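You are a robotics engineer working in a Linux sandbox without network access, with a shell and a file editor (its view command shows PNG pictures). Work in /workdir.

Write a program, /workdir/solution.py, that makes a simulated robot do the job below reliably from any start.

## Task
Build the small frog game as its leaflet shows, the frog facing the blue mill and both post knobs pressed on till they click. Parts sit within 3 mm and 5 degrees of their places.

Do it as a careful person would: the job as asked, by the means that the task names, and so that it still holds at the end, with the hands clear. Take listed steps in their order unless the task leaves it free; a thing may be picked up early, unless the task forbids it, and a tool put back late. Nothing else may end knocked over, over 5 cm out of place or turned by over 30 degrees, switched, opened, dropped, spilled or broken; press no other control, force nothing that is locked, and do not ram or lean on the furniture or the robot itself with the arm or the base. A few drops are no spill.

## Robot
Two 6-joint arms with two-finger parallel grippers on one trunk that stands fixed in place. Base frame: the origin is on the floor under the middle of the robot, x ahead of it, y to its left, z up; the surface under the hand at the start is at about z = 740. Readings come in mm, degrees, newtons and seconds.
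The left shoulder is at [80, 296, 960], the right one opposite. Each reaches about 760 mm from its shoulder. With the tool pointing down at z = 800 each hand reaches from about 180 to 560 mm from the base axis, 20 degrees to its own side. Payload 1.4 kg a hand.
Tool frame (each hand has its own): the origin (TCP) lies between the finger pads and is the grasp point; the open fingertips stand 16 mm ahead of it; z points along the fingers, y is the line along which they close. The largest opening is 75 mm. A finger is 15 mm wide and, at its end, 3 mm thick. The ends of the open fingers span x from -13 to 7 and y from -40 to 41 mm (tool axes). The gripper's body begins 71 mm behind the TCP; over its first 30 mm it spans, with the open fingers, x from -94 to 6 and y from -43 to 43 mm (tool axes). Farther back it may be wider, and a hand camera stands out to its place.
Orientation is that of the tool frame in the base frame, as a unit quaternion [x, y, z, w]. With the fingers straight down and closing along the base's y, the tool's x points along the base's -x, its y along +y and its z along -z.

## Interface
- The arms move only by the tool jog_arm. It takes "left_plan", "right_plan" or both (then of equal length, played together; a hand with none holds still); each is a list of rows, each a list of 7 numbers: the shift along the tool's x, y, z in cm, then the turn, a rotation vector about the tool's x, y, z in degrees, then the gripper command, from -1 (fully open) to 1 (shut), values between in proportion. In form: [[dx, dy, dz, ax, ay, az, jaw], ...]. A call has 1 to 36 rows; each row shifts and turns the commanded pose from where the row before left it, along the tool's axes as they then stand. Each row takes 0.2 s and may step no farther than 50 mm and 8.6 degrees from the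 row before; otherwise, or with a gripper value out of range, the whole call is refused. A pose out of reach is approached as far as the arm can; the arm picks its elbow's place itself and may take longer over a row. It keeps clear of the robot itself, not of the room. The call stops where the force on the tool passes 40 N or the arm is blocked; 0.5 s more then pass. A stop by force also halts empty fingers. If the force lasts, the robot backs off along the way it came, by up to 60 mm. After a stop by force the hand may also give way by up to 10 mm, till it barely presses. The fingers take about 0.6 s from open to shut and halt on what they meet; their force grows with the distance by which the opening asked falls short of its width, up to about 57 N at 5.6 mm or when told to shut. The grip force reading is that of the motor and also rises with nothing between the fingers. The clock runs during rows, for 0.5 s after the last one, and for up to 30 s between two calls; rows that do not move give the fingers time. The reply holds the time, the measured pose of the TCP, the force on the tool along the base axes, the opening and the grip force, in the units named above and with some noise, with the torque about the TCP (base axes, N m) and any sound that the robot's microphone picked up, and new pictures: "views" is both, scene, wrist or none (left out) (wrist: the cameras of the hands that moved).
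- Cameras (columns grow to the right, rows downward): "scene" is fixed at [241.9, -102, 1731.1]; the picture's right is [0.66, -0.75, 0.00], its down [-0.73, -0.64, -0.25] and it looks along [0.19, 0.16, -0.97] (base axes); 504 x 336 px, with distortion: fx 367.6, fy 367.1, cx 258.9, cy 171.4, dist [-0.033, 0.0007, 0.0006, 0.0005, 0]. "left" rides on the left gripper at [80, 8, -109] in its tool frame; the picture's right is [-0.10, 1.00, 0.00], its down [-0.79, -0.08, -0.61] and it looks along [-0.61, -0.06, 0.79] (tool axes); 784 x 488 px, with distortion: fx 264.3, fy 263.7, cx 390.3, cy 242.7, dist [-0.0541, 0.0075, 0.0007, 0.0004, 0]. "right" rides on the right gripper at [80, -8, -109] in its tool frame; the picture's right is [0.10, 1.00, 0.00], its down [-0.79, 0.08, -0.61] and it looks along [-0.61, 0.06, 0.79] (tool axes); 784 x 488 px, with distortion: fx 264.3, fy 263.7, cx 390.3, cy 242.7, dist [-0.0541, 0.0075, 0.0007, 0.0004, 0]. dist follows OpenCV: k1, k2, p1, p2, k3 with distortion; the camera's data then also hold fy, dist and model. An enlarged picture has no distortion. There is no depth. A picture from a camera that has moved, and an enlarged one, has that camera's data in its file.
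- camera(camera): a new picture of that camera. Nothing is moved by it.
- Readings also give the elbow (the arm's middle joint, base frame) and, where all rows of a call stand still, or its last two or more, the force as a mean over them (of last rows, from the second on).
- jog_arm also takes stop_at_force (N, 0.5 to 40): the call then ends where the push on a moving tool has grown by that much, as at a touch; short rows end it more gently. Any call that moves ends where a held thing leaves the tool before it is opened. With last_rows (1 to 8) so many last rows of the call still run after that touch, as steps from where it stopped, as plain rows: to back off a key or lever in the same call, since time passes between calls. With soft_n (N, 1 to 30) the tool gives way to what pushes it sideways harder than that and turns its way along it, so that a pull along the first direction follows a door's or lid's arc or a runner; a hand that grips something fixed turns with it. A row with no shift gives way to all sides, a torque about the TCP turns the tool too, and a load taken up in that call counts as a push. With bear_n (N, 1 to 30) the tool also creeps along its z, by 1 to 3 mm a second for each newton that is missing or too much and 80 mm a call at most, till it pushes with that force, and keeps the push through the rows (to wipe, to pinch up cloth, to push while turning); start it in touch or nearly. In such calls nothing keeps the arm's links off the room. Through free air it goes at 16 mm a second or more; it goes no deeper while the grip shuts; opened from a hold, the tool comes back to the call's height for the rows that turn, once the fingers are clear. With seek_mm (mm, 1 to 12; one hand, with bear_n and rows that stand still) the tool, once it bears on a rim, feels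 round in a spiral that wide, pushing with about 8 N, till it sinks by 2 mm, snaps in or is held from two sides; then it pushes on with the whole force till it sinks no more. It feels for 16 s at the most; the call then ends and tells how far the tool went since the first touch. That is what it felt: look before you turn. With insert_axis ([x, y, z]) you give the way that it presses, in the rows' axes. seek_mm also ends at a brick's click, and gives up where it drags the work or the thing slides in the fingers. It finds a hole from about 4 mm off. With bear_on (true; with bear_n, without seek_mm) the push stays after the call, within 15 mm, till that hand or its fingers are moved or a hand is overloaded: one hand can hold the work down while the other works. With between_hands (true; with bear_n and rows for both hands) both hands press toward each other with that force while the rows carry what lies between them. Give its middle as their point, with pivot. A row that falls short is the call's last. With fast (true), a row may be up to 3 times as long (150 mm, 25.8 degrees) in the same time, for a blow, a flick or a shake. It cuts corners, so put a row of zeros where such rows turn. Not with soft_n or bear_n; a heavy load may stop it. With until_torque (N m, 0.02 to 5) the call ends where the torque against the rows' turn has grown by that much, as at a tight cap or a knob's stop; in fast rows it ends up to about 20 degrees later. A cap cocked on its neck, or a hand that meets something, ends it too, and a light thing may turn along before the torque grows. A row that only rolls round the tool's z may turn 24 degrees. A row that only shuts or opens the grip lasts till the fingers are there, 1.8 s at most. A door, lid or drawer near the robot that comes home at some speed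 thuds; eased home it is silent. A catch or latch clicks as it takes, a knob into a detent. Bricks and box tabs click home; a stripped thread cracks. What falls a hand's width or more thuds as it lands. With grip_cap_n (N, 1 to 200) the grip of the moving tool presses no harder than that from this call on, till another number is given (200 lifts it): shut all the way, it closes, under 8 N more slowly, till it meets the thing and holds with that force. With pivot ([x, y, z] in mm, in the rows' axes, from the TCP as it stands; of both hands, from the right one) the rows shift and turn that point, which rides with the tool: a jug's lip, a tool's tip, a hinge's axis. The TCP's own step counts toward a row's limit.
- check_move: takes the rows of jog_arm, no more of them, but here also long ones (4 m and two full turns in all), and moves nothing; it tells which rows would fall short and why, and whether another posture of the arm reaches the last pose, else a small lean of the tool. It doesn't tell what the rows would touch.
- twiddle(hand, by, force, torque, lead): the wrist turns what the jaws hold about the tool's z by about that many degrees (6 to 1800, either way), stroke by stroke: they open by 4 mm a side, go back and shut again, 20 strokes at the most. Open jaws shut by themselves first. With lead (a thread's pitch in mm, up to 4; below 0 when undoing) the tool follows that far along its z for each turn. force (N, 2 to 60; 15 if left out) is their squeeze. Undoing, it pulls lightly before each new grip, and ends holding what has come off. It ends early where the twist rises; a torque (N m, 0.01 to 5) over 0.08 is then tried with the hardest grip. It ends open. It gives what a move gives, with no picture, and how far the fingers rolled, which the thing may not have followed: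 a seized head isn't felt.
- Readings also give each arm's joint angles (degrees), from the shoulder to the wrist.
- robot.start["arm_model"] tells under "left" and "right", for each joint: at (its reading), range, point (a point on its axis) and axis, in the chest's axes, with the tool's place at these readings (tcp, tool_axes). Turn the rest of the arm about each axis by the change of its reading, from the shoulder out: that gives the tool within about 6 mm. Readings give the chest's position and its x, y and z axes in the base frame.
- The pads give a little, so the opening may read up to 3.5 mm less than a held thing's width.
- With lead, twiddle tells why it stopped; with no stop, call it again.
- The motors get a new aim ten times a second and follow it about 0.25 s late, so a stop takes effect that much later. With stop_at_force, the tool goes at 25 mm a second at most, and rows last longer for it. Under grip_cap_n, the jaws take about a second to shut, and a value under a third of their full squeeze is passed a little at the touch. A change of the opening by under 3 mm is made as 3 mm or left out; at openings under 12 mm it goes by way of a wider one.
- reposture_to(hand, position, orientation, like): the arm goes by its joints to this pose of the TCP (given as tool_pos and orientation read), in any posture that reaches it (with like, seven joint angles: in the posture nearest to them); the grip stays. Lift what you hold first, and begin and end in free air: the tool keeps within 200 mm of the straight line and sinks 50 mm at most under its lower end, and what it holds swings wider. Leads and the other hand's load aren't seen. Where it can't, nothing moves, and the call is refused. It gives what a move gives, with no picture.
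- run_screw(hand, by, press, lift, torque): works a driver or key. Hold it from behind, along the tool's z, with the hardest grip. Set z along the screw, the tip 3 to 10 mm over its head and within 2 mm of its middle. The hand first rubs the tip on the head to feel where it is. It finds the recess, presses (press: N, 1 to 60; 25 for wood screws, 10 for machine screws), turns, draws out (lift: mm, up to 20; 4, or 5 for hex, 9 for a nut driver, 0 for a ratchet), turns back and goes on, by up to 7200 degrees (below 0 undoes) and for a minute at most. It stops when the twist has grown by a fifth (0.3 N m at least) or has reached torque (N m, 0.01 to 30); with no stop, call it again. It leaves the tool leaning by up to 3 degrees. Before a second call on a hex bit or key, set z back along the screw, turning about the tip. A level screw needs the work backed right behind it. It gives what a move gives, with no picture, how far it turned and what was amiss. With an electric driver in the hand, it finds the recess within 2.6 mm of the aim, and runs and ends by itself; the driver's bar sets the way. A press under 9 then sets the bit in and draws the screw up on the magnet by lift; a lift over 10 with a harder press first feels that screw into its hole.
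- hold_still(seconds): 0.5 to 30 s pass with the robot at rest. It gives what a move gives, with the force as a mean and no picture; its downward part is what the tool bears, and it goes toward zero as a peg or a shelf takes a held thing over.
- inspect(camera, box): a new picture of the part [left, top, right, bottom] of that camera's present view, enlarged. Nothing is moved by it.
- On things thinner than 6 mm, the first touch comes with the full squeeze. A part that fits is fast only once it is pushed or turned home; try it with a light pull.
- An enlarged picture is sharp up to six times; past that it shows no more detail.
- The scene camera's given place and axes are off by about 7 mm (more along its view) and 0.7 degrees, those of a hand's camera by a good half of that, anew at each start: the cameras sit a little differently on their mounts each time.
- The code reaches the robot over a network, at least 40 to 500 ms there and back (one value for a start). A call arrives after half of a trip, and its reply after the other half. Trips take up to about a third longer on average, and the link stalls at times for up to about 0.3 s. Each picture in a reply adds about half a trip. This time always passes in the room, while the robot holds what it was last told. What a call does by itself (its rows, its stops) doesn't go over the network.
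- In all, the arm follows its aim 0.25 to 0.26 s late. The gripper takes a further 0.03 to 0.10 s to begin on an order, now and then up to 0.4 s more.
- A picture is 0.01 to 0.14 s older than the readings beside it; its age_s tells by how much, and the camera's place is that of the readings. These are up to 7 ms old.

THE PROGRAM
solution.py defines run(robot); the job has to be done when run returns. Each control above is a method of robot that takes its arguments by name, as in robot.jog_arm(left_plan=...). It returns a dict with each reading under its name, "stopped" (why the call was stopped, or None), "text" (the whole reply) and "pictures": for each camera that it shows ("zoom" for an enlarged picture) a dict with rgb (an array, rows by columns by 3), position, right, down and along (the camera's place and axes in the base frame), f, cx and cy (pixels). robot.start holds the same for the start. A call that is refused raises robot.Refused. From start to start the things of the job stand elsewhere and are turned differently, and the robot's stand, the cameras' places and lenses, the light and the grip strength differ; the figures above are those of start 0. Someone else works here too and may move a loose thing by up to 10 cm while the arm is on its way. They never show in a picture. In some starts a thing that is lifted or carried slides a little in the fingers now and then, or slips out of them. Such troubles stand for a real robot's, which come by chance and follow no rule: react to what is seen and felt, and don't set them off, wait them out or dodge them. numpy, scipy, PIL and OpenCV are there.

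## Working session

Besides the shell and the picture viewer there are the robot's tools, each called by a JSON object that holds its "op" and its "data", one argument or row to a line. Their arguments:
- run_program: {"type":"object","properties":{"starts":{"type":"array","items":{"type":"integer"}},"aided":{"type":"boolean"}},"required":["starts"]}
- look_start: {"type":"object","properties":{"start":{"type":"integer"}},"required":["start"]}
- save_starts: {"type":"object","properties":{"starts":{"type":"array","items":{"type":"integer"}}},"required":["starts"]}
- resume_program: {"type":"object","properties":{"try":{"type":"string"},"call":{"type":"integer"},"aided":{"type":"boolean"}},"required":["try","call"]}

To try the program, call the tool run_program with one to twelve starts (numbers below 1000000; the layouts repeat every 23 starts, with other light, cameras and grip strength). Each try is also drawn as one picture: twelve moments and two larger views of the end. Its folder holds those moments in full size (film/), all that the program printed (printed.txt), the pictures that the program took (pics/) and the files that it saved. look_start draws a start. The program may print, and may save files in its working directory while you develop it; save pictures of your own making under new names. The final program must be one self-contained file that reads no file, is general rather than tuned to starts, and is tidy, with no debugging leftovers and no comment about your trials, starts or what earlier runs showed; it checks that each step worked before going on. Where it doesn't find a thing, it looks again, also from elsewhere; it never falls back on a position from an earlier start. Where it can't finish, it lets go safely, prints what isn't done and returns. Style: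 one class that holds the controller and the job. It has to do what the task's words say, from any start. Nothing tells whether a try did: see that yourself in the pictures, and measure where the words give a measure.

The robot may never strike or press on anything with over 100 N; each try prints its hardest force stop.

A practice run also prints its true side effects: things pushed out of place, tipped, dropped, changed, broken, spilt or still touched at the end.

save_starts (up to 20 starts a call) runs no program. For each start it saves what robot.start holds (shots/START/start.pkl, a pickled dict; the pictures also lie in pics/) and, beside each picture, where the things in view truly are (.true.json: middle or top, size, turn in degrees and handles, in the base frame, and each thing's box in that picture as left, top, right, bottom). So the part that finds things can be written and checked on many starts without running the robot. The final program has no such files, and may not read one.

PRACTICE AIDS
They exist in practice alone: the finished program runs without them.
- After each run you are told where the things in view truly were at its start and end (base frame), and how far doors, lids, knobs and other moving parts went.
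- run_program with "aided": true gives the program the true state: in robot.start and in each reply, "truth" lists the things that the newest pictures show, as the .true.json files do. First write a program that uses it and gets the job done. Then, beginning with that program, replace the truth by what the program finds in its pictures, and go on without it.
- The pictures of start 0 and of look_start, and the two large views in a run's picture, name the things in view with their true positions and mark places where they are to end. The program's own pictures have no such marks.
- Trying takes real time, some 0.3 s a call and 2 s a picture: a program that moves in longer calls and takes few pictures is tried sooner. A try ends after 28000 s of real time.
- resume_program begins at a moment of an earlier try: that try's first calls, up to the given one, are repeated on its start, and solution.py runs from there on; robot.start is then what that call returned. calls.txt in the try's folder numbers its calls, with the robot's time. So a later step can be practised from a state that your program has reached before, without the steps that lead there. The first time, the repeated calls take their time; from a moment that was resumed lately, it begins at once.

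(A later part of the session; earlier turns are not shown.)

```bash
cd /workdir; cat src/c_kit.py src/i_plan.py
```

```text
# ---------------------------------------------------------------- the kit
# A model stands on z = 0. The base's x runs along its width and its tall posts are at +y.

TABLE, DECK, RAIL = 740.0, 44.0, 134.0
HALF_TURN = [np.eye(4), spin(180 * Z)]
PEG_HOLES = [(0, 5, 15.2), (0, 75, 11.2)] + [(x, y, 9.2) for x in (-17, 17) for y in (-98, -53)]
ROUND_HOLES = ((0, -50), (-58, 30), (58, 30))
SLOTS = [pose((0, y, 10)) for y in (-38, 0, 38)]


def peg(x, half, top):
    return convex([(x + a * w, b * w, z) for a in (-1, 1) for b in (-1, 1)
                   for w, z in ((half - 1.9, 0), (half, 2), (half, top))], YELLOW)


def slot_wall(middle, side, gap, width, top):
    """Section of one wall of a slot in the base, with its lead-in at the top."""
    return [(middle + side * a, z) for a, z in
            ((gap, DECK), (gap + width, DECK), (gap + width, top), (gap + 2, top), (gap, top - 3))]


def base_shape():
    pieces = [block((-110, 110), (-95, 95), (30, DECK), GREEN, 0.2), block((-110, 110), (-87, 95), (0, 30), RED, 0.5),
              block((-102, 102), (-95, -87), (0, 14), RED, 0.5)]
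    rims = [rim(square(0, 30, 15.1), DECK, GREEN)] + [rim(ring(15.1, 24) + hole, DECK, GREEN) for hole in ROUND_HOLES]
    for s in (-1, 1):
        pieces += [block((s * 88, s * 110), (-95, -73), (DECK, DECK + 30), RED, 0.8),
                   block((s * 88, s * 110), (73, 95), (DECK, RAIL), RED, 0.8),
                   lathe([(4, RAIL), (4, 154), (1.5, 157)], 2, (s * 99, 84), WOOD, 16)]
        for t in (-1, 1):
            pieces += [prism(slot_wall(s * 99, t, 4.5, 5, DECK + 30), 1, (-73, -65), RED),
                       prism(slot_wall(s * 99, t, 4.5, 5, DECK + 30), 1, (65, 73), RED),
                       prism(slot_wall(84, t, 4.5, 5, DECK + 86), 0, (s * 80, s * 88), RED),
                       prism(slot_wall(-50, t, 3, 5, DECK + 29), 0, (s * 19, s * 23), YELLOW)]
        rims += [rim(square(s * x, -50, 9.1), DECK, GREEN) for x in (41, 75)]
    return shape(pieces, rims)


def frog_shape():
    body = lathe([(14, 11.5), (20, 17), (21.3, 24), (20.7, 31), (17.7, 36.5), (11, 40.6), (3, 42.5)], 2, (0, 0.2), YELLOW, 24)
    pieces = [peg(0, 7, 16), convex(body.points * (1, 1.05, 1), YELLOW),
              block((-15.9, 15.9), (-32.9, -9), (20.3, 24.6), YELLOW, 1.4),
              block((-15.9, 15.9), (0, 25.9), (-2.6, 2.6), YELLOW, 1.4, pose((0, -32, 44.9), turn(-19 * X))),
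              block((-12.9, 12.9), (-23.7, -12), (25.2, 38.2), PLAIN, 1.5)]
    for s in (-1, 1):
        pieces += [oval((s * 19, 8, 19.1), (6.5, 14.9, 9.2), YELLOW), oval((s * 16, -20, 15.1), (4.9, 7.9, 4), YELLOW),
                   oval((s * 10, -16, 46.7), (5.3, 5.3, 5.3), YELLOW)]
    return shape(pieces, spacing=3)


def mill_shape():
    return shape([lathe([(2.2, -27), (2.5, -26.7), (2.5, 26.7), (2.2, 27)], 0, (0, 12.7), PLAIN, 12)]
                 + [block((-17.5, 17.5), (-17, 17), (-1, 1), BLUE, 0.2, pose(12.7 * Z, turn(a * X))) for a in (45, -45)], spacing=3)


def bridge_shape():
    return shape([block((-22.8, 22.8), (-5.6, 5.6), (31.5, 40), YELLOW, 1.3)] + [peg(x, 4, 11.4) for x in (-17, 17)]
                 + [block((x - 5.9, x + 5.9), (-5.9, 5.9), (11.4, 31.5), YELLOW, 0.6) for x in (-17, 17)], spacing=3)


def sun_shape():
    return shape([peg(0, 5, 11.4), block((-9, 9), (-6, 6), (11.4, 15.5), YELLOW, 0.8),
                  lathe([(18.7, -5.1), (20, -3.9), (20, 3.9), (18.7, 5.1)], 1, (0, 32.9), YELLOW, 24)], spacing=3)


def knob_shape():
    return shape([lathe([(10.7, 0), (10.7, 12)], 2, (0, 0), CREAM, 24),
                  lathe([(10.5, 12), (11.5, 15.6), (8.2, 23.1), (2, 26)], 2, (0, 0), CREAM, 24)], spacing=3)


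def rail_shape():
    return shape([block((-112, 112), (-12, 12), (0, 13), GREEN, 0.2)],
                 [rim(outline, 13, GREEN) for outline in (square(0, 0, 11), ring(4.6, 16) + (99, 0), ring(4.6, 16) - (99, 0))], 5)


def board_holder_shape():
    return shape([block((-75, 75), (-52.5, 52.5), (0, 10), WOOD, 0.8)]
                 + [block((x - 7.7, x + 7.7), (y + s * 5, y + s * 11.5), (10, 28), WOOD, 0.5)
                    for x in (-45.3, 45.3) for y in (-38, 0, 38) for s in (-1, 1)])


def peg_holder_shape():
    return shape([block((-30, 30), (-115, 95), (0, 24), WOOD, 0.2), block((-30, 30), (95, 115), (0, 11), WOOD, 0.2)],
                 [rim(square(*hole), 24, WOOD) for hole in PEG_HOLES])


def described(model, colour, same=(np.eye(4),), **more):
    """The model with its main colour, the turns that leave it looking the same, and what else is known of it."""
    vars(model).update(colour_of=colour, same=np.array(same), **more)
    return model


# slices: level cuts, each (colour, z), by which it is searched for.
# seats: the part's poses on the base. lift: how far above its seat it first meets the base.
# pinches: where it may be gripped, each (middle, closing axis, width, what that grip costs).
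# rests: turns from upright in which it may be put on the table, each with a cost.
UPRIGHT = 0 * Z
KIT = {
    "base": described(base_shape(), GREEN, slices=((GREEN, DECK - 3), (RED, DECK + 15), (RED, DECK + 65))),
    "board holder": described(board_holder_shape(), WOOD, HALF_TURN),
    "peg holder": described(peg_holder_shape(), WOOD, slices=((DARK, 24),), holes=np.array(PEG_HOLES)[:, :2]),
    "frog": described(
        frog_shape(), YELLOW, seats=[pose((0, 30, DECK - 11))], lift=11, rests=[(UPRIGHT, 1)],
        pinches=[((0, -23, 41), X, 31.8, 0), ((0, -25, 25), X, 31.8, 0.7), ((0, 8, 20), X, 51.2, 1)]),
    "mill": described(
        mill_shape(), BLUE, [half @ pose(12.7 * Z) @ spin(a * X) @ pose(-12.7 * Z) for half in HALF_TURN for a in (0, 90, 180, 270)],
        seats=[pose((0, -50, DECK + 22.5 - 12.7))], lift=9, rests=[(UPRIGHT, 0)],
        pinches=[((0, 0, 12.7), X, 54, 0), ((0, 0, 24), Y, 25.4, 0.8)]),
    "bridge": described(
        bridge_shape(), YELLOW, HALF_TURN, seats=[pose((x, -50, DECK - 11.4)) for x in (58, -58)], lift=11.4,
        rests=[(UPRIGHT, 2), (90 * X, 0), (180 * X, 0.7), (90 * Y, 1.5)],
        pinches=[((0, 0, 35), Y, 11.5, 0), ((16, 0, 30), Y, 11.5, 0.3), ((0, 0, 30), X, 45.8, 0.2)]),
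    "side board": described(
        shape([prism([(-72, 0), (72, 0), (72, 70), (42, 70), (-72, 30)], 1, (-4, 4), RED, 0.2)], spacing=5), RED,
        seats=[pose((x, 0, DECK), turn(90 * Z)) for x in (99, -99)], lift=30, rests=[(UPRIGHT, 1)],
        pinches=[((x, 0, min(45 + 0.35 * x, 58)), Y, 8, abs(x - 10) / 60) for x in (-45, -25, -5, 15, 35, 55)]),
    "back board": described(
        shape([block((-87, 87), (-4, 4), (0, 89), CREAM, 0.5)], spacing=5), CREAM, HALF_TURN,
        seats=[pose((0, 84, DECK))], lift=90, rests=[(UPRIGHT, 1.5)],
        pinches=[((x, 0, 78), Y, 8, abs(x) / 60) for x in (0, 25, 45, 60, 72)]),
    "rail": described(
        rail_shape(), GREEN, HALF_TURN, slices=((GREEN, 10),), seats=[pose((0, 84, RAIL))], lift=23, rests=[(UPRIGHT, 0)],
        pinches=[((x, 0, 8), Y, 24, abs(x) / 45) for x in (0, 25, 50, 75)]),
    "knob": described(
        knob_shape(), CREAM, [spin(a * Z) for a in range(0, 360, 15)], seats=[pose((x, 84, RAIL + 13)) for x in (99, -99)], lift=10,
        rests=[(UPRIGHT, 0), (90 * X, 9)], pinches=[((0, 0, 14), X, 23, 0)]),
    "sun": described(
        sun_shape(), YELLOW, HALF_TURN, seats=[pose((0, 84, RAIL + 13 - 11.4))], lift=11.4, rests=[(UPRIGHT, 2), (92 * X, 0.3)],
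        pinches=[((0, 0, 37), Y, 10.2, 0)] + [((0, 0, 32.9), turn(a * Y) @ X, 40, 0.3 + abs(a) / 50) for a in range(0, 46, 15)]),
}
BOARDS = described(shape([convex(carry(slot, piece.points), piece.colour, piece.fillet) for slot, kind in
                          zip(SLOTS, ("side board", "side board", "back board")) for piece in KIT[kind].pieces]),
                   RED, slices=((RED, 36), (RED, 60), (CREAM, 92)))
ORDER = ("frog", "mill", "bridge", "bridge", "side board", "side board", "back board", "rail", "knob", "knob", "sun")


# ---------------------------------------------------------------- the gripper, in the tool's frame

WIDEST = 75.1
BACK = pose((0, 0, -28))        # from a grip to where the hand starts its approach
FINGER = ((15.5, (-5, 5.5), (0, 2.3)), (-12, (-26, 6.5), (0, 7)), (-52, (-70, 6.5), (4, 23.5)), (-68, (-94, 6.5), (5, 24)))


def fingers(gap, sections=FINGER):
    return [piece for s in (-1, 1) for piece in loft([(z, xs, s * (gap / 2 + np.array(ys))) for z, xs, ys in sections], DARK)]


@functools.lru_cache(None)
def gripper(gap):
    """What the gripper hides from its camera."""
    return shape(fingers(gap) + [block((-100, 14), (-62, 62), (-66, -170), DARK)])


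@functools.lru_cache(None)
def hand_balls(gap):
    """Points on the fingers and balls round the rest of the hand, as rows of x, y, z and radius."""
    near, far = skin_of(fingers(gap, FINGER[:2]), 4.5), skin_of(fingers(gap, FINGER[1:]), 9)
    body = [(x, y, -85, 18) for x in np.linspace(-80, -8, 5) for y in np.linspace(-30, 30, 4)]
    body += [(-44, 0, z, 36) for z in (-115, -140)] + [(-44, 0, -175, 50)]
    body += [(x, 0, -122, 12) for x in (0, 20, 40, 60)] + [(84, y, -113, 15) for y in (-7, 7)]
    return np.vstack([np.c_[near, np.zeros(len(near))], np.c_[far, np.ones(len(far))], body])


def hand_at(tools, gap, load=None):
    """The balls of the hand, and the points of its load, at these tool poses."""
    balls = hand_balls(round(gap))
    if load is not None:
        balls = np.vstack([balls, np.c_[load, np.zeros(len(load))]])
    points = carry(tools, balls[:, :3])
    return np.concatenate([points, np.broadcast_to(balls[:, 3:], points.shape[:-1] + (1,))], -1)


def opening_for(width):
    return min(width + 15, WIDEST)


def hand_clears(model, tools, gap):
    """The room between the hand and the model at each tool pose, given in the model's frame."""
    balls = hand_at(tools, gap)
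    return (distance_to(model, balls[..., :3]) - balls[..., 3]).min(-1)


def joined(*tables):
    """Tables of equal columns, one after the other."""
    return Record(**{key: np.concatenate([vars(table)[key] for table in tables]) for key in vars(tables[0])})


def rows_of(table, which):
    return Record(**{key: column[which] for key, column in vars(table).items()})


@functools.lru_cache(None)
def grips_of(kind, askew=False):
    """The grips of a part: tool poses in its frame, of those that look the same one each, with widths and costs.

    Grips that are askew do not meet the part's faces squarely; they serve to fetch it from a tight place.
    """
    model, tables = KIT[kind], []
    twists = [(a, 0, b) for a in (-26, -13, 0, 13, 26) for b in (-36, -24, -12, 0, 12, 24, 36) if a or b] if askew else [0 * Z]
    for middle, axis, width, cost in model.pinches:
        poses, costs = [], []
        for angle, flip, (depth, more) in itertools.product(range(0, 360, 8), (1, -1), ((12.5, 0.9), (9, 0.3), (4, 0))):
            along = turn(angle * axis) @ unit(np.cross(axis, np.cross(axis, Z)))
            tool = pose(middle - depth * along, np.c_[np.cross(flip * axis, along), flip * axis, along])
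            if not poses or np.abs((model.same @ tool)[:, None] - poses).max((2, 3)).min() > 0.01:
                if hand_clears(model, tool, width + 3) > 0.3:
                    poses.append(tool)
                    costs.append((cost + more, depth))
        costs, depths = np.transpose(costs)
        for twist in twists:
            about = pose(depths[:, None] * Z)
            tools = poses @ about @ spin(twist) @ inverse(about)
            wide = min(width + norm(twist) // 12 * 6, WIDEST - 9)
            good = np.minimum(hand_clears(model, tools, opening_for(wide)), hand_clears(model, tools @ BACK, opening_for(wide))) > 3
            tables.append(rows_of(Record(pose=tools, width=np.full(len(tools), wide), depth=depths, cost=costs + norm(twist) / 12,
                                         square=np.full(len(tools), not askew)), good))
    return joined(*tables)
    # ------------------------------------------------------------ planning

    def strain(self, arm, model, grips, at, lift, world, care=1.0):
        """What each grip costs with the part at that pose, for the arm's posture and for want of room.

        Of the poses that look the same the best is taken; these are returned too. care scales the least margins.
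        """
        tools = (at @ model.same)[:, None] @ grips.pose
        costs = ease(arm.name, arm.errors, tools, lift, 2.5 * care)
        for width in np.unique(grips.width):
            rooms, wide = np.where(np.isfinite(costs) & (grips.width == width), 99.0, -99.0), opening_for(width)
            for rise, back, gap in ((0, 0, wide), (0, 0, width), (0, 0.5, wide), (0, 1, wide), (min(lift / 2, 16), 0, width), (lift, 0, width)):
                good = rooms > 2 * care - 0.5
                if good.any():
                    balls = hand_at(raised(tools[good], rise) @ pose(back * BACK[:3, 3]), gap)
                    rooms[good] = np.minimum(rooms[good], self.room(balls, world, 7))
            good = rooms > 2 * care - 0.5
            if good.any():
                between_arms = room_between({arm.name: joints_for(arm.name, tools[good]), arm.other.name: PARKED[arm.other.name]})
                rooms[good] = np.minimum(rooms[good], np.nan_to_num(between_arms, nan=99) - 10)
            costs += np.where(grips.width != width, 0, np.where(rooms > 2 * care - 0.5, 3 * ramp(rooms, 6.5, 1.5) ** 2, np.inf))
        return costs.min(0), at @ model.same[costs.argmin(0)]

    def takes(self, thing, world):
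        """The grips worth trying on the part, what taking it with each costs each arm, and the part's poses that go with them."""
        def judged(grips):
            costs, poses = zip(*(self.strain(arm, thing.model, grips, thing.pose, self.rise(thing), world) for arm in self.arms.values()))
            return Record(**vars(grips), take=np.stack(costs, 1) + grips.cost[:, None], start=np.stack(poses, 1))

        grips = judged(grips_of(thing.kind))
        if grips.take.min() > 3 and thing.model.radius < 50:
            askew = judged(grips_of(thing.kind, True))
            askew.take += 1
            grips = joined(grips, rows_of(askew, np.unique(np.argsort(askew.take, 0)[:20])))
        return grips

    def built_up_to(self, kind):
        """Stand-ins for the parts that will be on the base before this kind."""
        return [Record(model=KIT[earlier], pose=self.base.pose @ seat)
                for earlier in set(ORDER[:ORDER.index(kind)]) for seat in KIT[earlier].seats]

    def free_seats(self, kind):
        return [k for k in range(len(KIT[kind].seats)) if not any(t.kind == kind and t.seat == k for t in self.things)]

    def resting_places(self, thing, world, count=260):
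        """Poses in which the part could be put on the bare table, with what each costs."""
        model, grid = thing.model, table_grid(4.0)
        inland = ndimage.distance_transform_edt(self.bare) * 4
        rests = [(spin(rest), cost) for rest, cost in model.rests if cost < 5]
        cells = np.argwhere(inland > 12)
        poses, costs = [], []
        for cell in cells[self.random.integers(len(cells), size=12 * count)] if len(cells) else []:
            rest, cost = rests[self.random.integers(len(rests))]
            at = spin(self.random.uniform(0, 360) * Z) @ rest @ pose(-model.middle)
            poses.append(pose(grid[tuple(cell)] - carry(at, model.corners)[:, 2].min() * Z) @ at)
            costs.append(cost)
        poses = np.reshape(poses, (-1, 4, 4))
        points = carry(poses, model.skin[::len(model.skin) // 80 + 1])
        cells = np.clip((points[..., :2] - grid[0, 0, :2]) / 4, 0, np.array(inland.shape) - 1).astype(int)
        rooms = np.full(len(poses), 40.0)
        for other in world:
            rooms = np.minimum(rooms, distance_to(other.model, carry(inverse(other.pose), points)).min(-1))
        good = np.flatnonzero((rooms > 14) & (inland[cells[..., 0], cells[..., 1]].min(-1) > 4))[:count]
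        return poses[good], np.array(costs)[good] + 1.5 * ramp(rooms[good], 40, 14)

    def plan(self, thing, aside=False, coming=()):
        """The first move of the cheapest way to take the part to a seat, directly or by way of the table; None if there is none.

        With aside, the part is put on the table in any case, clear of what is coming. A part in a hand starts from there.
        """
        model, arms, seats = thing.model, list(self.arms.values()), self.free_seats(thing.kind)
        later = self.others(thing) + self.built_up_to(thing.kind) + list(coming)
        base = next((other.pose for other in coming if other.model is self.base.model), self.base.pose)
        holder = next((arm for arm in arms if arm.held is thing), None)
        if holder:
            grips = joined(grips_of(thing.kind), Record(pose=[inverse(holder.grip)], width=[holder.width], depth=[0], cost=[0], square=[True]))
            grips.take, grips.start = np.full((len(grips.cost), 2), np.inf), np.zeros((len(grips.cost), 2, 4, 4))
            grips.take[-1, arms.index(holder)] = 0
        else:
            grips = self.takes(thing, self.others(thing))
        take = grips.take.T

        def strains(at, lift, world):
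            found = [self.strain(arm, model, grips, at, lift, world) for arm in arms]
            if holder:
                costs, poses = found[arms.index(holder)]
                costs[-1:], poses[-1:] = self.strain(holder, model, rows_of(grips, [-1]), at, lift, world, 0.2)
            return [np.array(column) for column in zip(*found)]

        def move(a, g, cost, goal, seat):
            return Record(thing=thing, arm=arms[a], grip=rows_of(grips, g), start=grips.start[g, a], cost=cost, goal=goal, seat=seat)

        at_base = [other for other in later if other is not self.base or base is self.base.pose]
        seat_costs, seat_poses = map(np.array, zip(*(strains(base @ model.seats[k], model.lift + HOVER + 3, at_base) for k in seats)))
        put = np.where(grips.square, seat_costs.min(0), np.inf)
        a, g = np.unravel_index((take + put).argmin(), take.shape)
        k = seat_costs[:, a, g].argmin()
        best = None if aside or np.isinf((take + put)[a, g]) else move(a, g, (take + put)[a, g], inverse(base) @ seat_poses[k, a, g], seats[k])
        if best and best.cost < REGRIP or np.isinf(take.min()) or np.isinf(put.min()) and not (holder or aside):
            return best
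        places, place_costs = self.resting_places(thing, later)
        lowest = hand_balls(40)[ConvexHull(hand_balls(40)[:, :3]).vertices]
        holds = np.full((len(places),) + take.shape, np.inf)
        for same in model.same[::len(model.same) // 9 + 1]:
            tools = (places @ same)[:, None] @ grips.pose
            high = (tools[..., 2, :3] @ lowest[:, :3].T - lowest[:, 3]).min(-1) + tools[..., 2, 3] > TABLE
            for a, arm in enumerate(arms):
                holds[:, a][high] = np.minimum(holds[:, a][high], ease(arm.name, arm.errors, tools[high], 30) + 0.3)
        checked, again = {}, np.where(grips.square & (grips.depth > 0), grips.cost, np.inf)
        for _ in range(min(40, len(places))):
            stops = holds + (REGRIP + place_costs)[:, None, None] / 2
            left = (stops + again + put).min((1, 2))
            for _ in range(2):
                left = (stops + again + np.minimum(put, (stops + left[:, None, None]).min(0))).min((1, 2))
            totals = take + stops + np.minimum(left, 50 if holder or aside else np.inf)[:, None, None]
            i, a, g = np.unravel_index(totals.argmin(), totals.shape)
            if totals[i, a, g] >= (best.cost if best else np.inf):
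                break
            if i in checked:
                return move(a, g, totals[i, a, g], checked[i][a, g], None)
            holds[i], checked[i] = strains(places[i], 30, later)
        return best

    def rise(self, thing):
        """How far the part has to be lifted to come free."""
        over_base = (np.abs(carry(inverse(self.base.pose) @ thing.pose, thing.model.middle)[:2]) < self.base.model.high[:2]).all()
        return max(30, thing.model.lift + 12 if over_base else 0)

    def shut_in(self, kind):
        """A later part that would be hard to get at once this kind is on the base, or None."""
        coming = [Record(model=KIT[kind], pose=self.base.pose @ seat) for seat in KIT[kind].seats]
        for thing in self.things:
            if thing.kind in ORDER and thing.kind != kind and thing.seat is None and norm(thing.pose[:2, 3] - self.base.pose[:2, 3]) < 260:
                before, after = (self.takes(thing, self.others(thing) + more).take.min() for more in ([], coming))
                if after > before + 1.5:
                    return thing
        return None
```

```bash
cd /workdir; cat src/j_hands.py src/h_map.py; cat dev/hooks.py dev/e5.py dev/lib.py dev/sh.py
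```

```text
    # ------------------------------------------------------------ taking and putting

    def approach(self, arm, goal):
        """Goes to where the goal can be looked at from a safe distance, and follows the base if it has been moved.

        Returns the view from there.
        """
        self.park(arm.other)
        inward = unit((SHOULDER[arm.name] - goal[:3, 3]) * (1, 1, 0))
        stands = self.joints(arm, np.array([pose(up * Z + back * inward) @ goal for up, back in (
            (70, 15), (70, 45), (45, 10), (45, 35), (70, 80), (25, 5), (25, 25), (10, 10))]))
        stands = stands[leeway(stands) > 2]
        stands = stands[self.room_on(arm, stands) > 9] if len(stands) else stands
        self.travel(arm, stands[0] if len(stands) else self.joints(arm, goal))
        view, before = self.see(arm), self.base.pose
        if self.base_shows(view) > 60:
            self.base_in(view)
        if max(np.array(apart(before, self.base.pose)) / (8, 4)) > 1:
            raise Trouble("the base has been moved")
        return view

    def close_views(self, arm, thing):
        """Views that show the part well from where the arm stands."""
        if thing.model.radius < 50:
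            return [self.zoom(arm, carry(thing.pose, thing.model.middle), thing.model.radius + 12)]
        return [self.see(arm)]

    def confirm(self, thing, views, slack):
        """Refines the part's pose on the views. A part that is not there is taken off the map."""
        sights = [self.sight(view, thing) for view in views]
        starts = [thing.pose] + ([shifted_to_match(views[-1], thing.model, thing.pose, slack * views[-1].focal[0] / 150)] if slack > 6 else [])
        result = max((fit(thing.model, start, sights, slack, (6, 4), 800, True) for start in starts), key=lambda result: result.score)
        print("confirm", thing.kind, round(result.share, 2), result.points, offset(thing.pose, result.pose))  # DEV
        if result.share < 0.22 and result.points > 30:
            self.things = self.others(thing)
            self.lost_at = thing.pose[:3, 3]
            raise Trouble("the %s is not where it was" % thing.kind)
        before, thing.pose = thing.pose, result.pose
        if max(np.array(apart(*(at @ pose(thing.model.middle) for at in (before, thing.pose)))) / (10, 10)) > 1:
            raise Trouble("the %s has been moved" % thing.kind)

    def pick(self, move):
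        """Grips the part and lifts it free."""
        arm, thing, grip = move.arm, move.thing, move.grip
        thing.pose = move.start
        self.park(arm.other)
        self.set_gap(arm, opening_for(grip.width))
        views = [self.approach(arm, thing.pose @ grip.pose @ BACK)]
        self.confirm(thing, views, 9)
        self.travel(arm, self.joints(arm, thing.pose @ grip.pose @ BACK))
        self.confirm(thing, views + self.close_views(arm, thing), 4)
        goal = thing.pose @ grip.pose
        self.home_in(arm, goal @ pose(-16 * Z), goal[:3, 2], [0 * Z], 2.0)
        for _ in range(3):
            if not self.glide(arm, [goal], 5):
                raise Trouble("the %s hand was stopped at the %s" % (arm.name, thing.kind))
            miss = apart(self.tool(arm), goal)[0]
            self.learn_bias(arm, self.joints(arm, goal), 0.6)
            if miss < 1.8:
                break
        at = inverse(self.tool(arm)) @ thing.pose
        self.set_gap(arm, 0)
        print("gripped", thing.kind, grip.width, arm.gap, round(miss, 1))  # DEV
        if arm.gap < 3 or grip.square and abs(arm.gap + 1 - grip.width) > 7:
            raise Trouble("the fingers did not close on the %s as they should" % thing.kind)
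        rise = self.rise(thing)
        arm.held, arm.grip, arm.width, thing.seat = thing, at, max(arm.gap + 2, grip.width * grip.square), None
        if not self.glide(arm, [raised(self.tool(arm), rise)]):
            raise Trouble("the %s does not come free" % thing.kind)
        self.check_grip(arm, [at, inverse(grip.pose)])

    def check_grip(self, arm, guesses, views=None):
        """Measures how the part lies in the hand, starting from these guesses."""
        thing, model, tool = arm.held, arm.held.model, self.tool(arm)
        if arm.gap < min(arm.width - 8, 3.5):
            self.things, self.lost_at, arm.held = self.others(thing), tool[:3, 3], None
            raise Trouble("the %s has slipped out of the fingers" % thing.kind)
        sights = [self.sight(view, thing) for view in views or self.close_views(arm, thing)]
        axes = block_diag(tool[:3, :3], tool[:3, :3])
        doubt = axes @ np.diag(np.array([2.5, 1.2, 2.5, 2.5, 4, 2.5]) ** -2) @ axes.T
        result = max((fit(model, tool @ guess, sights, 4, doubt, 900, True) for guess in guesses), key=lambda result: result.score)
        if result.share < 0.4:
            slid = [tool @ pose((x, 0, z), turn(a * Y)) @ guesses[0] for x, z, a in
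                    ((0, 0, -28), (0, 0, -12), (0, 0, 12), (0, 0, 28), (-7, 0, 0), (7, 0, 0), (0, 7, 0))]
            rough = max((fit(model, start, sights, 8, (8, 15), 400, True) for start in slid), key=lambda result: result.score)
            rough = fit(model, rough.pose, sights, 2, doubt, 900, True)
            result = rough if rough.score > 1.25 * result.score else result
        print("in hand", thing.kind, round(result.share, 2), result.points, offset(arm.grip, inverse(tool) @ result.pose))  # DEV
        arm.grip, thing.pose = inverse(tool) @ result.pose, result.pose

    def lower(self, arm, goal, height, step=3.0):
        """Aims the held part at so many mm over its goal; tells how high over it it has come."""
        self.glide(arm, [raised(goal, height) @ inverse(arm.grip)], step)
        return carry(arm.held.pose, arm.held.model.middle)[2] - carry(goal, arm.held.model.middle)[2]

    def let_go(self, arm):
        """Opens the fingers where the part stands and backs off from it."""
        self.relax(arm)
        thing, arm.held = arm.held, None
        self.set_gap(arm, opening_for(arm.width))
        self.glide(arm, [self.tool(arm) @ BACK])
        return thing

    def set_down(self, move):
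        """Puts the held part on the table."""
        arm, goal = move.arm, move.goal
        self.approach(arm, raised(goal, 25) @ inverse(arm.grip))
        self.travel(arm, self.joints(arm, raised(goal, 25) @ inverse(arm.grip)))
        self.check_grip(arm, [arm.grip])
        self.home_in(arm, raised(goal, 8) @ inverse(arm.grip), -Z, carry(arm.grip, arm.held.model.corners), 2.0)
        for height in (-4, -8, -12):
            if self.lower(arm, goal, height) > height + 4.5:
                break
        thing = self.let_go(arm)
        self.confirm(thing, self.close_views(arm, thing), 7)
        thing.pose = settled(thing.model, thing.pose)

    def sight_seat(self, arm, seat):
        """The base's pose as the camera has it from here, most exactly near the seat. Also measures the grip anew."""
        thing, wide = arm.held, self.see(arm)
        close = self.close_views(arm, thing) if thing.model.radius < 50 else []
        self.check_grip(arm, [arm.grip], close or [wide])
        at = self.base_in(wide)
        if at is None:
            raise Trouble("the base is not in sight")
        return fit(self.base.model, at, [self.sight(view, self.base) for view in [wide] + close], 2, (3, 1), 1500, True).pose

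    def seat(self, move):
        """Lines the held part up over its seat and lowers it into it."""
        arm, thing, model = move.arm, move.thing, move.thing.model

        def hover():
            return raised(base @ move.goal, model.lift + HOVER) @ inverse(arm.grip)

        base = self.base.pose
        self.approach(arm, raised(hover(), 3))
        self.check_grip(arm, [arm.grip])
        base = self.base.pose
        self.travel(arm, self.joints(arm, raised(hover(), 3)))
        feet = model.corners[carry(move.goal, model.corners)[:, 2] < carry(move.goal, model.corners)[:, 2].min() + 14]
        for attempt in range(4):
            for _ in range(3):
                base = self.sight_seat(arm, move.goal)
                misses = norm((carry(thing.pose, feet) - carry(base @ move.goal, feet))[:, :2]).max()
                print("hover", thing.kind, offset(base @ move.goal, thing.pose), round(misses, 2))  # DEV
                if misses > 0.7:
                    self.home_in(arm, hover(), -Z, carry(arm.grip, feet), 0.7)
                if misses < 3:
                    break
            goal = base @ move.goal
            height = self.lower(arm, goal, model.lift - 9, 2.0)
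            print("entered", round(height, 1), offset(goal, thing.pose), arm.force)  # DEV
            if height < model.lift - 3:
                for aim in (-3, -8):
                    height = self.lower(arm, goal, aim, 4.0)
                    print("lowered", round(height, 1), offset(goal, thing.pose), arm.force)  # DEV
                    if height < 1.2:
                        break
                if thing.kind == "knob":
                    height = self.press(arm, goal)
                if height < 2:
                    self.let_go(arm)
                    thing.pose, thing.seat = self.base.pose @ move.goal, move.seat
                    return self.check_seat(arm, thing)
            self.glide(arm, [raised(hover(), 3)])
        raise Trouble("the %s does not go into its place" % thing.kind)

    def press(self, arm, goal):
        """Presses the held knob on till it clicks; tells how high over its seat it then is."""
        self.clicked = False
        for aim in range(-8, -40, -5):
            height = self.lower(arm, goal, aim)
            print("press", aim, round(height, 1), offset(goal, arm.held.pose), arm.force, self.reply["text"][-150:])  # DEV
            if self.clicked or arm.adrift:
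                break
        return 0.0 if self.clicked else height

    def check_seat(self, arm, thing):
        """Makes sure by sight that the part sits in its place."""
        wide = self.see(arm)
        views = [wide] + (self.close_views(arm, thing) if thing.model.radius < 50 else [])
        base = self.base_in(wide)
        base = self.base.pose if base is None else base
        wanted = base @ inverse(self.base.pose) @ thing.pose
        result = fit(thing.model, wanted, [self.sight(view, thing) for view in views[-1:]], 4, (3, 4), 900, True)
        middle = pose(thing.model.middle)
        print("seated", thing.kind, round(result.share, 2), result.points, offset(wanted @ middle, result.pose @ middle))  # DEV

    def pull_base(self, shift):
        """Hooks the shut fingertips into a round hole of the deck and draws the base by the shift."""
        hole = max((carry(self.base.pose, (x, y, DECK)) for x, y in ROUND_HOLES), key=lambda point: point @ shift)
        tools = pose(hole - 8 * Z, TURNS[TURNS[:, 2, 2] < -0.85]) @ pose(-15.5 * Z)
        options = []
        for arm in self.arms.values():
            costs = sum(ease(arm.name, arm.errors, pose(k * shift) @ tools, 40) for k in (0, 1)) + 8 * tools[:, 2, 2]
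            good = np.flatnonzero(np.isfinite(costs))
            if len(good):
                rooms = np.minimum(*(self.room(hand_at(pose(k * shift + 18 * Z) @ tools[good], 0), world)
                                     for k, world in ((0, self.things), (1, self.others(self.base)))))
                options += [(cost, arm.name, k) for cost, k, room in zip(costs[good], good, rooms) if room > 7]
        if not options:
            raise Trouble("no hand can get hold of the base")
        _, hand, k = min(options)
        arm, hook = self.arms[hand], inverse(self.base.pose) @ tools[k]
        self.park(arm.other)
        self.set_gap(arm, 0)
        self.approach(arm, raised(self.base.pose @ hook, 30))
        self.travel(arm, self.joints(arm, raised(self.base.pose @ hook, 30)))
        start = self.base_in(self.see(arm))
        if start is None:
            raise Trouble("the base is not in sight")
        self.home_in(arm, start @ hook, -Z, [0 * Z], 4)
        origin, length, way = self.tool(arm)[:3, 3], norm(shift) + 7, unit(shift)
        aim = length
        for _ in range(3):
            self.glide(arm, [pose(aim * way) @ start @ hook], 5)
            short = length - (self.tool(arm)[:3, 3] - origin) @ way
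            print("pull", aim, short, arm.force)  # DEV
            if short < 3 or arm.adrift:
                break
            aim += short
        self.glide(arm, [pose(-5 * way) @ self.tool(arm), pose(50 * Z - 5 * way) @ self.tool(arm)])
        self.move_base(pose(shift) @ self.base.pose)
        self.base_in(self.see(arm))
    # ------------------------------------------------------------ the map of the table

    def loose(self, kind):
        return [thing for thing in self.things if thing.kind == kind and thing.seat is None]

    def missing(self):
        """The kinds of the parts that are not on the map, each as often as it is lacking."""
        return [kind for k, kind in enumerate(ORDER) if ORDER[:k + 1].count(kind) > sum(t.kind == kind for t in self.things)]

    def find_standing(self, model, views):
        """The pose in which the views show a large thing standing on the table, or None."""
        sights = [self.sight(view) for view in views]
        starts = standing_poses(model, views, [(self.base.model, self.base.pose)], 3)
        best = max((fit(model, start, sights, 10, count=300) for start in starts), key=lambda result: result.share * result.score)
        return levelled(best.pose) if best.share > 0.28 else None

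    def find_boards(self, views):
        """Finds the boards' holder and what stands in each of its slots."""
        holder = self.find_standing(BOARDS, views)
        if holder is not None:
            boards = [self.add(kind, holder @ slot) for slot, kind in zip(SLOTS, ("side board", "side board", "back board"))]
            self.add("board holder", holder)
            for board in boards:
                sights = [self.sight(view, board) for view in views]
                results = [fit(board.model, board.pose @ half, sights, 4, (2, 1), 300) for half in HALF_TURN]
                board.pose = max(results, key=lambda result: result.score).pose

    def spots_of(self, kinds, views):
        """Where the views show the colours of these parts, on the table or on the base: the likeliest places first."""
        def over_base(points):
            return (np.abs(carry(inverse(self.base.pose), points)[..., :2]) < self.base.model.high[:2]).all(-1)

        spots = []
        for colour in sorted({KIT[kind].colour_of for kind in kinds}):
            covers = [(t.model, t.pose) for t in self.things if t.model.colour_of == colour or t.model.high[2] > 60]
            alike = [(shape([p]), t.pose) for t in self.things for p in t.model.pieces if p.colour == colour or t is self.base and p.colour == WOOD]
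            found = colour_spots(views, colour, covers, 0, lambda points: ~over_base(points))
            found += [(point, 0.6 * strength) for point, strength in colour_spots(views, colour, alike, DECK, over_base)]
            found = [(point, strength * ramp(min(norm(point - at) for at in SHOULDER.values()), 760, 660)
                      * ramp(norm(point - self.base.pose[:3, 3]), 620, 380)) for point, strength in found]
            found.sort(key=lambda spot: -spot[1])
            wanted = sum(KIT[kind].colour_of == colour for kind in kinds)
            spots += [Record(colour=colour, point=point, rank=k - wanted, views=[]) for k, (point, strength) in enumerate(found) if strength > 0.12]
        return spots

    def find_parts(self, views):
        """Looks closely at the spots where the views may show the missing parts, and maps those that it recognises."""
        spots = self.spots_of(self.missing(), views)
        for ranks in (range(-9, 0), range(0, 2), range(2, 5)):
            sizes = {KIT[kind].colour_of: max(44, 1.1 * KIT[kind].radius) for kind in sorted(self.missing(), key=lambda kind: KIT[kind].radius)}
            batch = [spot for spot in spots if spot.rank in ranks and spot.colour in sizes]
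            if not batch:
                continue
            for arm, quality in self.tour(np.array([spot.point for spot in batch]), 2):
                for spot in itertools.compress(batch, quality > 0.15):
                    spot.views.append(self.zoom(arm, spot.point, sizes[spot.colour] + 4))
            results = []
            for spot in batch:
                sights = [self.sight(view) for view in spot.views[-3:]]
                covers = [(t.model, t.pose) for t in self.things if t.model.colour_of == spot.colour]
                blobs = [blob for blob in (blob_at(sight, spot.colour, spot.point, sizes[spot.colour], covers) for sight in sights) if blob.mask.any()]
                kinds = [kind for kind in dict.fromkeys(ORDER) if KIT[kind].colour_of == spot.colour and KIT[kind].radius < sizes[spot.colour]]
                if blobs:
                    results.append(max(((recognise(KIT[kind], spot.point, blobs, sights, self.things), kind) for kind in kinds), key=lambda pair: pair[0].merit))
            for result, kind in sorted(results, key=lambda pair: -pair[0].merit):
                middle = carry(result.pose, KIT[kind].middle)
                print("spot", kind, round(result.merit, 2), middle.round())  # DEV
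                if kind in self.missing() and result.merit > 0.22 and all(
                        norm(middle - carry(t.pose, t.model.middle)) > 15 for t in self.things if t.kind == kind):
                    self.add(kind, settled(KIT[kind], result.pose))

    def take_stock(self, views):
        """Maps the holders and all parts, and the bare table between them."""
        self.find_boards(views)
        for kind in ("rail", "peg holder"):
            at = self.find_standing(KIT[kind], views)
            if at is not None:
                self.add(kind, at)
        self.find_parts(views)
        self.bare = bare_table(views, self.things)

    def search(self, near):
        """Looks anew for the missing parts: round the point, then all over the table."""
        grid = table_grid(45).reshape(-1, 3)
        grid = grid[(grid[:, 0] > 180) & (grid[:, 0] < 700) & (np.abs(grid[:, 1]) < 450)]
        for points, most in ((grid[norm(grid[:, :2] - near[:2]) < 150], 4), (grid, 9)):
            views = [self.see(arm) for arm, _ in self.tour(points, 3, most=most)]
            self.check_map(views)
            self.find_parts(views)
            if not self.missing():
                return

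    def check_map(self, views):
        """Follows the base and the holders if they have been moved, and forgets the parts that are no longer in their places."""
        if not any(self.base_in(view) is not None for view in sorted(views, key=self.base_shows, reverse=True)[:3]):
            return
        for thing in list(self.things):
            sights = [self.sight(view, thing) for view in views]
            if thing is self.base or thing.seat is not None or thing.kind == "board holder" or any(arm.held is thing for arm in self.arms.values()):
                continue
            result = fit(thing.model, thing.pose, sights, 5, (3, 3), 300)
            if result.points > 60 and result.share < 0.2:
                self.things = self.others(thing)
                at = self.find_standing(thing.model, views) if hasattr(thing.model, "slices") else None
                if at is not None:
                    self.add(thing.kind, at)

    def base_shows(self, view):
        """How many points of the base's outline the view should show."""
        return len(visible_outline(view, self.base.model, inverse(view.camera) @ self.base.pose, view.hand, 200).points)

    def base_in(self, view):
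        """The base's pose as this view has it, or None. The map follows it if it has been moved."""
        at = self.find_base(view)
        if at is not None and max(np.array(apart(self.base.pose, levelled(at))) / (3, 1.2)) > 1:
            print("base moved", offset(self.base.pose, at))  # DEV
            self.move_base(levelled(at))
        return at
import pickle, time, os, traceback
np.set_printoptions(precision=1,suppress=True,linewidth=200,legacy='1.25')
_mv=make_view
def make_view(p,b=np.ones(3)):
    v=_mv(p,b); v.raw=p['rgb']; return v
def pack(v): return {**{k:x for k,x in vars(v).items() if k not in('like','arm','hand','rgb','free')},'arm':v.arm.name,'balance':v.arm.balance,'mount':inverse(v.hand[0][1]),'gap':v.gap}
class Logged:
    def __init__(s,r): s.r=r; s.start=r.start; s.Refused=r.Refused; s.log=[]; s.g=None
    def __getattr__(s,name):
        def call(**k):
            out=getattr(s.r,name)(**k); s.log.append((name,k,{a:b for a,b in out.items() if a!='pictures'},s.g and {h:a.aim for h,a in s.g.arms.items()})); return out
        return call
def describe(p): return '(%.0f %.0f %.0f y%.0f t%.0f)'%(*p[:3,3],np.degrees(np.arctan2(p[1,0],p[0,0])),np.degrees(np.arccos(np.clip(p[2,2],-1,1))))
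class Dev(FrogGame):
    shots=[]
    def view_of(s,arm,picture):
        v=FrogGame.view_of(s,arm,picture); v.gap=arm.gap
        s.shots.append(dict(pack(v),call=len(s.robot.log),things=[(t.kind,t.pose) for t in s.things],held=arm.held and arm.held.kind)); return v
    def save(s):
        d={k:v for k,v in vars(s).items() if k not in('robot','reply','sightings','arms','things','base')}
        d['things']=[{k:v for k,v in vars(t).items() if k!='model'} for t in s.things]
        d['arms']={h:{k:v for k,v in vars(a).items() if k not in('other','view','held')} for h,a in s.arms.items()}
        pickle.dump(d,open('state_%03d.pkl'%len(s.robot.log),'wb'))
    def load(s,path,see=True):
        d=pickle.load(open(path,'rb'))
        for h,a in d.pop('arms').items(): vars(s.arms[h]).update(a)
        s.things=[Record(model=KIT[t['kind']],**t) for t in d.pop('things')]; s.base=[t for t in s.things if t.kind=='base'][0]; vars(s).update(d)
        if see:
            for a in s.arms.values(): s.see(a)
    def pick(s,m):
        s.save(); T=m.start@m.grip.pose
        print('== call %d t=%.0f cpu=%.0f PICK %s %s w%.0f d%.0f sq%d c%.1f tilt %.0f from %s to %s'%(len(s.robot.log),s.reply['clock'],time.process_time(),m.thing.kind,m.arm.name,m.grip.width,m.grip.depth,m.grip.square,m.cost,np.degrees(np.arccos(-T[2,2])),describe(m.start),m.seat if m.seat is not None else describe(m.goal)))
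        FrogGame.pick(s,m)
    def take_stock(s,views):
        print('survey',len(views),len(s.sightings),round(s.misfit),s.base_moves,s.reply['clock']); FrogGame.take_stock(s,views); print('stock',' '.join(t.kind+describe(t.pose@pose(t.model.middle)) for t in s.things),'missing',s.missing()); s.save()
def dev_run(robot,job):
    L=Logged(robot); resume='arm_model' not in robot.start or 'scene' not in robot.start.get('pictures',{})
    if resume: L.start=pickle.load(open('/workdir/runs/%s/log.pkl'%RESUME[0],'rb'))[0]; L.log=[('',{},{},None)]*RESUME[1]
    g=L.g=Dev(L); g.resumed=resume
    if resume: g.load('/workdir/runs/%s/state_%03d.pkl'%RESUME); g.resumed=True
    try: job(g)
    except Exception as e: print("EXC",repr(e),[(f.name,f.lineno) for f in traceback.extract_tb(e.__traceback__)][2:])
    finally:
        print('end call %d t=%.0f cpu=%.0f'%(len(L.log),g.reply.get('clock',0),time.process_time()))
        pickle.dump((L.start,L.log),open('log.pkl','wb')); pickle.dump(g.shots,open('shots.pkl','wb'))
def job(g):
    g.take_stock(g.survey())
    for kind in ORDER:
        for _ in range(3):
            move=min((m for m in map(g.plan,g.loose(kind)) if m),key=lambda m:m.cost)
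            g.pick(move); move=g.plan(move.thing)
            if move.seat is None: g.set_down(move)
            else: g.seat(move); break
    for a in g.arms.values(): g.park(a)
def run(robot): dev_run(robot,job)
import sys,glob,pickle,json,time,os
os.chdir('/workdir'); sys.path.insert(0,'/workdir')
for f in sorted(glob.glob('src/*.py')):
    if not os.path.basename(f)[0]>'g': exec(compile(open(f).read(),f,'exec'))
if glob.glob('src/h*.py'): exec(compile('\n\n'.join(open(f).read() for f in sorted(glob.glob('src/[g-z]*.py'))),'robot','exec'))
np.set_printoptions(precision=2, suppress=True, linewidth=190)
def overlay(view,items,hand=[]):
    im=np.clip(view.rgb,0,255).astype(np.uint8).copy()
    for m,at in items:
        l=visible_outline(view,m,at,[(a,b) for a,b in items if b is not at]+hand,1500); u=project(view,l.points)
        for (x,y),k in zip(u,l.kind): cv2.circle(im,(int(x*16),int(y*16)),8,[(0,255,255),(255,255,255),(255,128,255)][k],-1,cv2.LINE_AA,4)
    return im
def tiles(ims,cols,size,name='pics/b.png'):
    ims=[cv2.resize(np.uint8(np.clip(i,0,255)),size,interpolation=cv2.INTER_AREA) for i in ims]
    while len(ims)%cols: ims.append(ims[0]*0)
    cv2.imwrite(name,np.vstack([np.hstack(ims[k:k+cols]) for k in range(0,len(ims),cols)])[...,::-1])
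def load_survey(path):
    D=pickle.load(open(path+'/survey.pkl','rb')); st=pickle.load(open(path+'/log.pkl','rb'))[0]; bal={}
    for h in HANDS: bal[h]=grey_balance(make_view(st['pictures'][h]),pose(st[h+'_tool_pos'],Rotation.from_quat(st[h+'_orientation']).as_matrix()))
    def un(d):
        v=Record(**d); v.rgb=make_view(dict(st['pictures']['left'],rgb=d['rgb']),bal[d['arm']]).rgb; v.like=likeness(v.rgb); v.hand=[(gripper(75),inverse(d['mount']))]; v.free=np.float32(1-sheet(v,*v.hand[0],3)); return v
    D['views']=[un(d) for d in D['views']]; D['zooms']=[(k,un(d)) for k,d in D['zooms']]; D['start']=st; return D
PAL=np.array([(0,255,0),(255,0,0),(255,255,0),(0,0,255),(255,255,255),(110,60,20)])
def unpack(d):
    v=Record(**d); v.rgb=make_view(dict(rgb=d['raw'],right=X,down=Y,along=Z,f=1,cx=0,cy=0,position=0*Z),d['balance']).rgb; v.like=likeness(v.rgb)
    v.hand=[(gripper(round(d['gap'])),inverse(d['mount']))]; v.free=np.float32(1-sheet(v,*v.hand[0],3)); return v
def shots(run): return pickle.load(open(glob.glob(f'runs/{run}*')[0]+'/shots.pkl','rb'))
def log(run): return pickle.load(open(glob.glob(f'runs/{run}*')[0]+'/log.pkl','rb'))
def drawn(d,things=None,label=True):
    v=unpack(d); im=overlay(v,[(KIT[k],inverse(v.camera)@p) for k,p in (d['things'] if things is None else things)],v.hand)
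    if label: cv2.putText(im,str(d['call']),(8,40),0,1.3,(255,255,255),3)
    return im
def replay(run,upto=99):
    st,L=log(run); S=shots(run); g=FrogGame(Record(start=st)); V=[]
    for d in [d for d in S if d['dist'] is not None][2:upto]:
        v=unpack(d); a=v.arm=g.arms[d['arm']]; a.view=v
        if not any(w.arm is a for w in V): a.mount=d['mount']
        v.camera=g.camera(a,v.joints,v.sense); V.append(v); yield g,v
def desc(p): return '(%.1f %.1f %.1f y%.1f t%.1f)'%(*p[:3,3],np.degrees(np.arctan2(p[1,0],p[0,0])),np.degrees(np.arccos(np.clip(p[2,2],-1,1))))
def state(run,call=None):
    d=glob.glob(f'runs/{run}*')[0]; f=sorted(glob.glob(d+'/state_*.pkl')); f=f[-1] if call is None else d+'/state_%03d.pkl'%call
    g=FrogGame(Record(start=log(run)[0])); D=pickle.load(open(f,'rb'))
    for h,a in D.pop('arms').items(): vars(g.arms[h]).update(a)
    g.things=[Record(model=KIT[t['kind']],**t) for t in D.pop('things')]; g.base=[t for t in g.things if t.kind=='base'][0]; vars(g).update(D); return g
# usage: sh.py run call call ... [-r raw]
exec(open('/workdir/dev/lib.py').read())
run=sys.argv[1]; S=shots(run); raw='-r' in sys.argv; A=[a for a in sys.argv[2:] if a!='-r']
if not A: print([(d['call'],'z' if d['dist'] is None else 'w',d['arm'][0],(d['held'] or '')[:4]) for d in S if d['call']>55]); sys.exit()
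ims=[]
for c in A:
    d=[d for d in S if d['call']==int(c)][0]; ims.append(drawn(d,[] if raw else None))
tiles(ims,2 if len(ims)<=4 else 3,(784,488) if len(ims)<=4 else (640,398))
```

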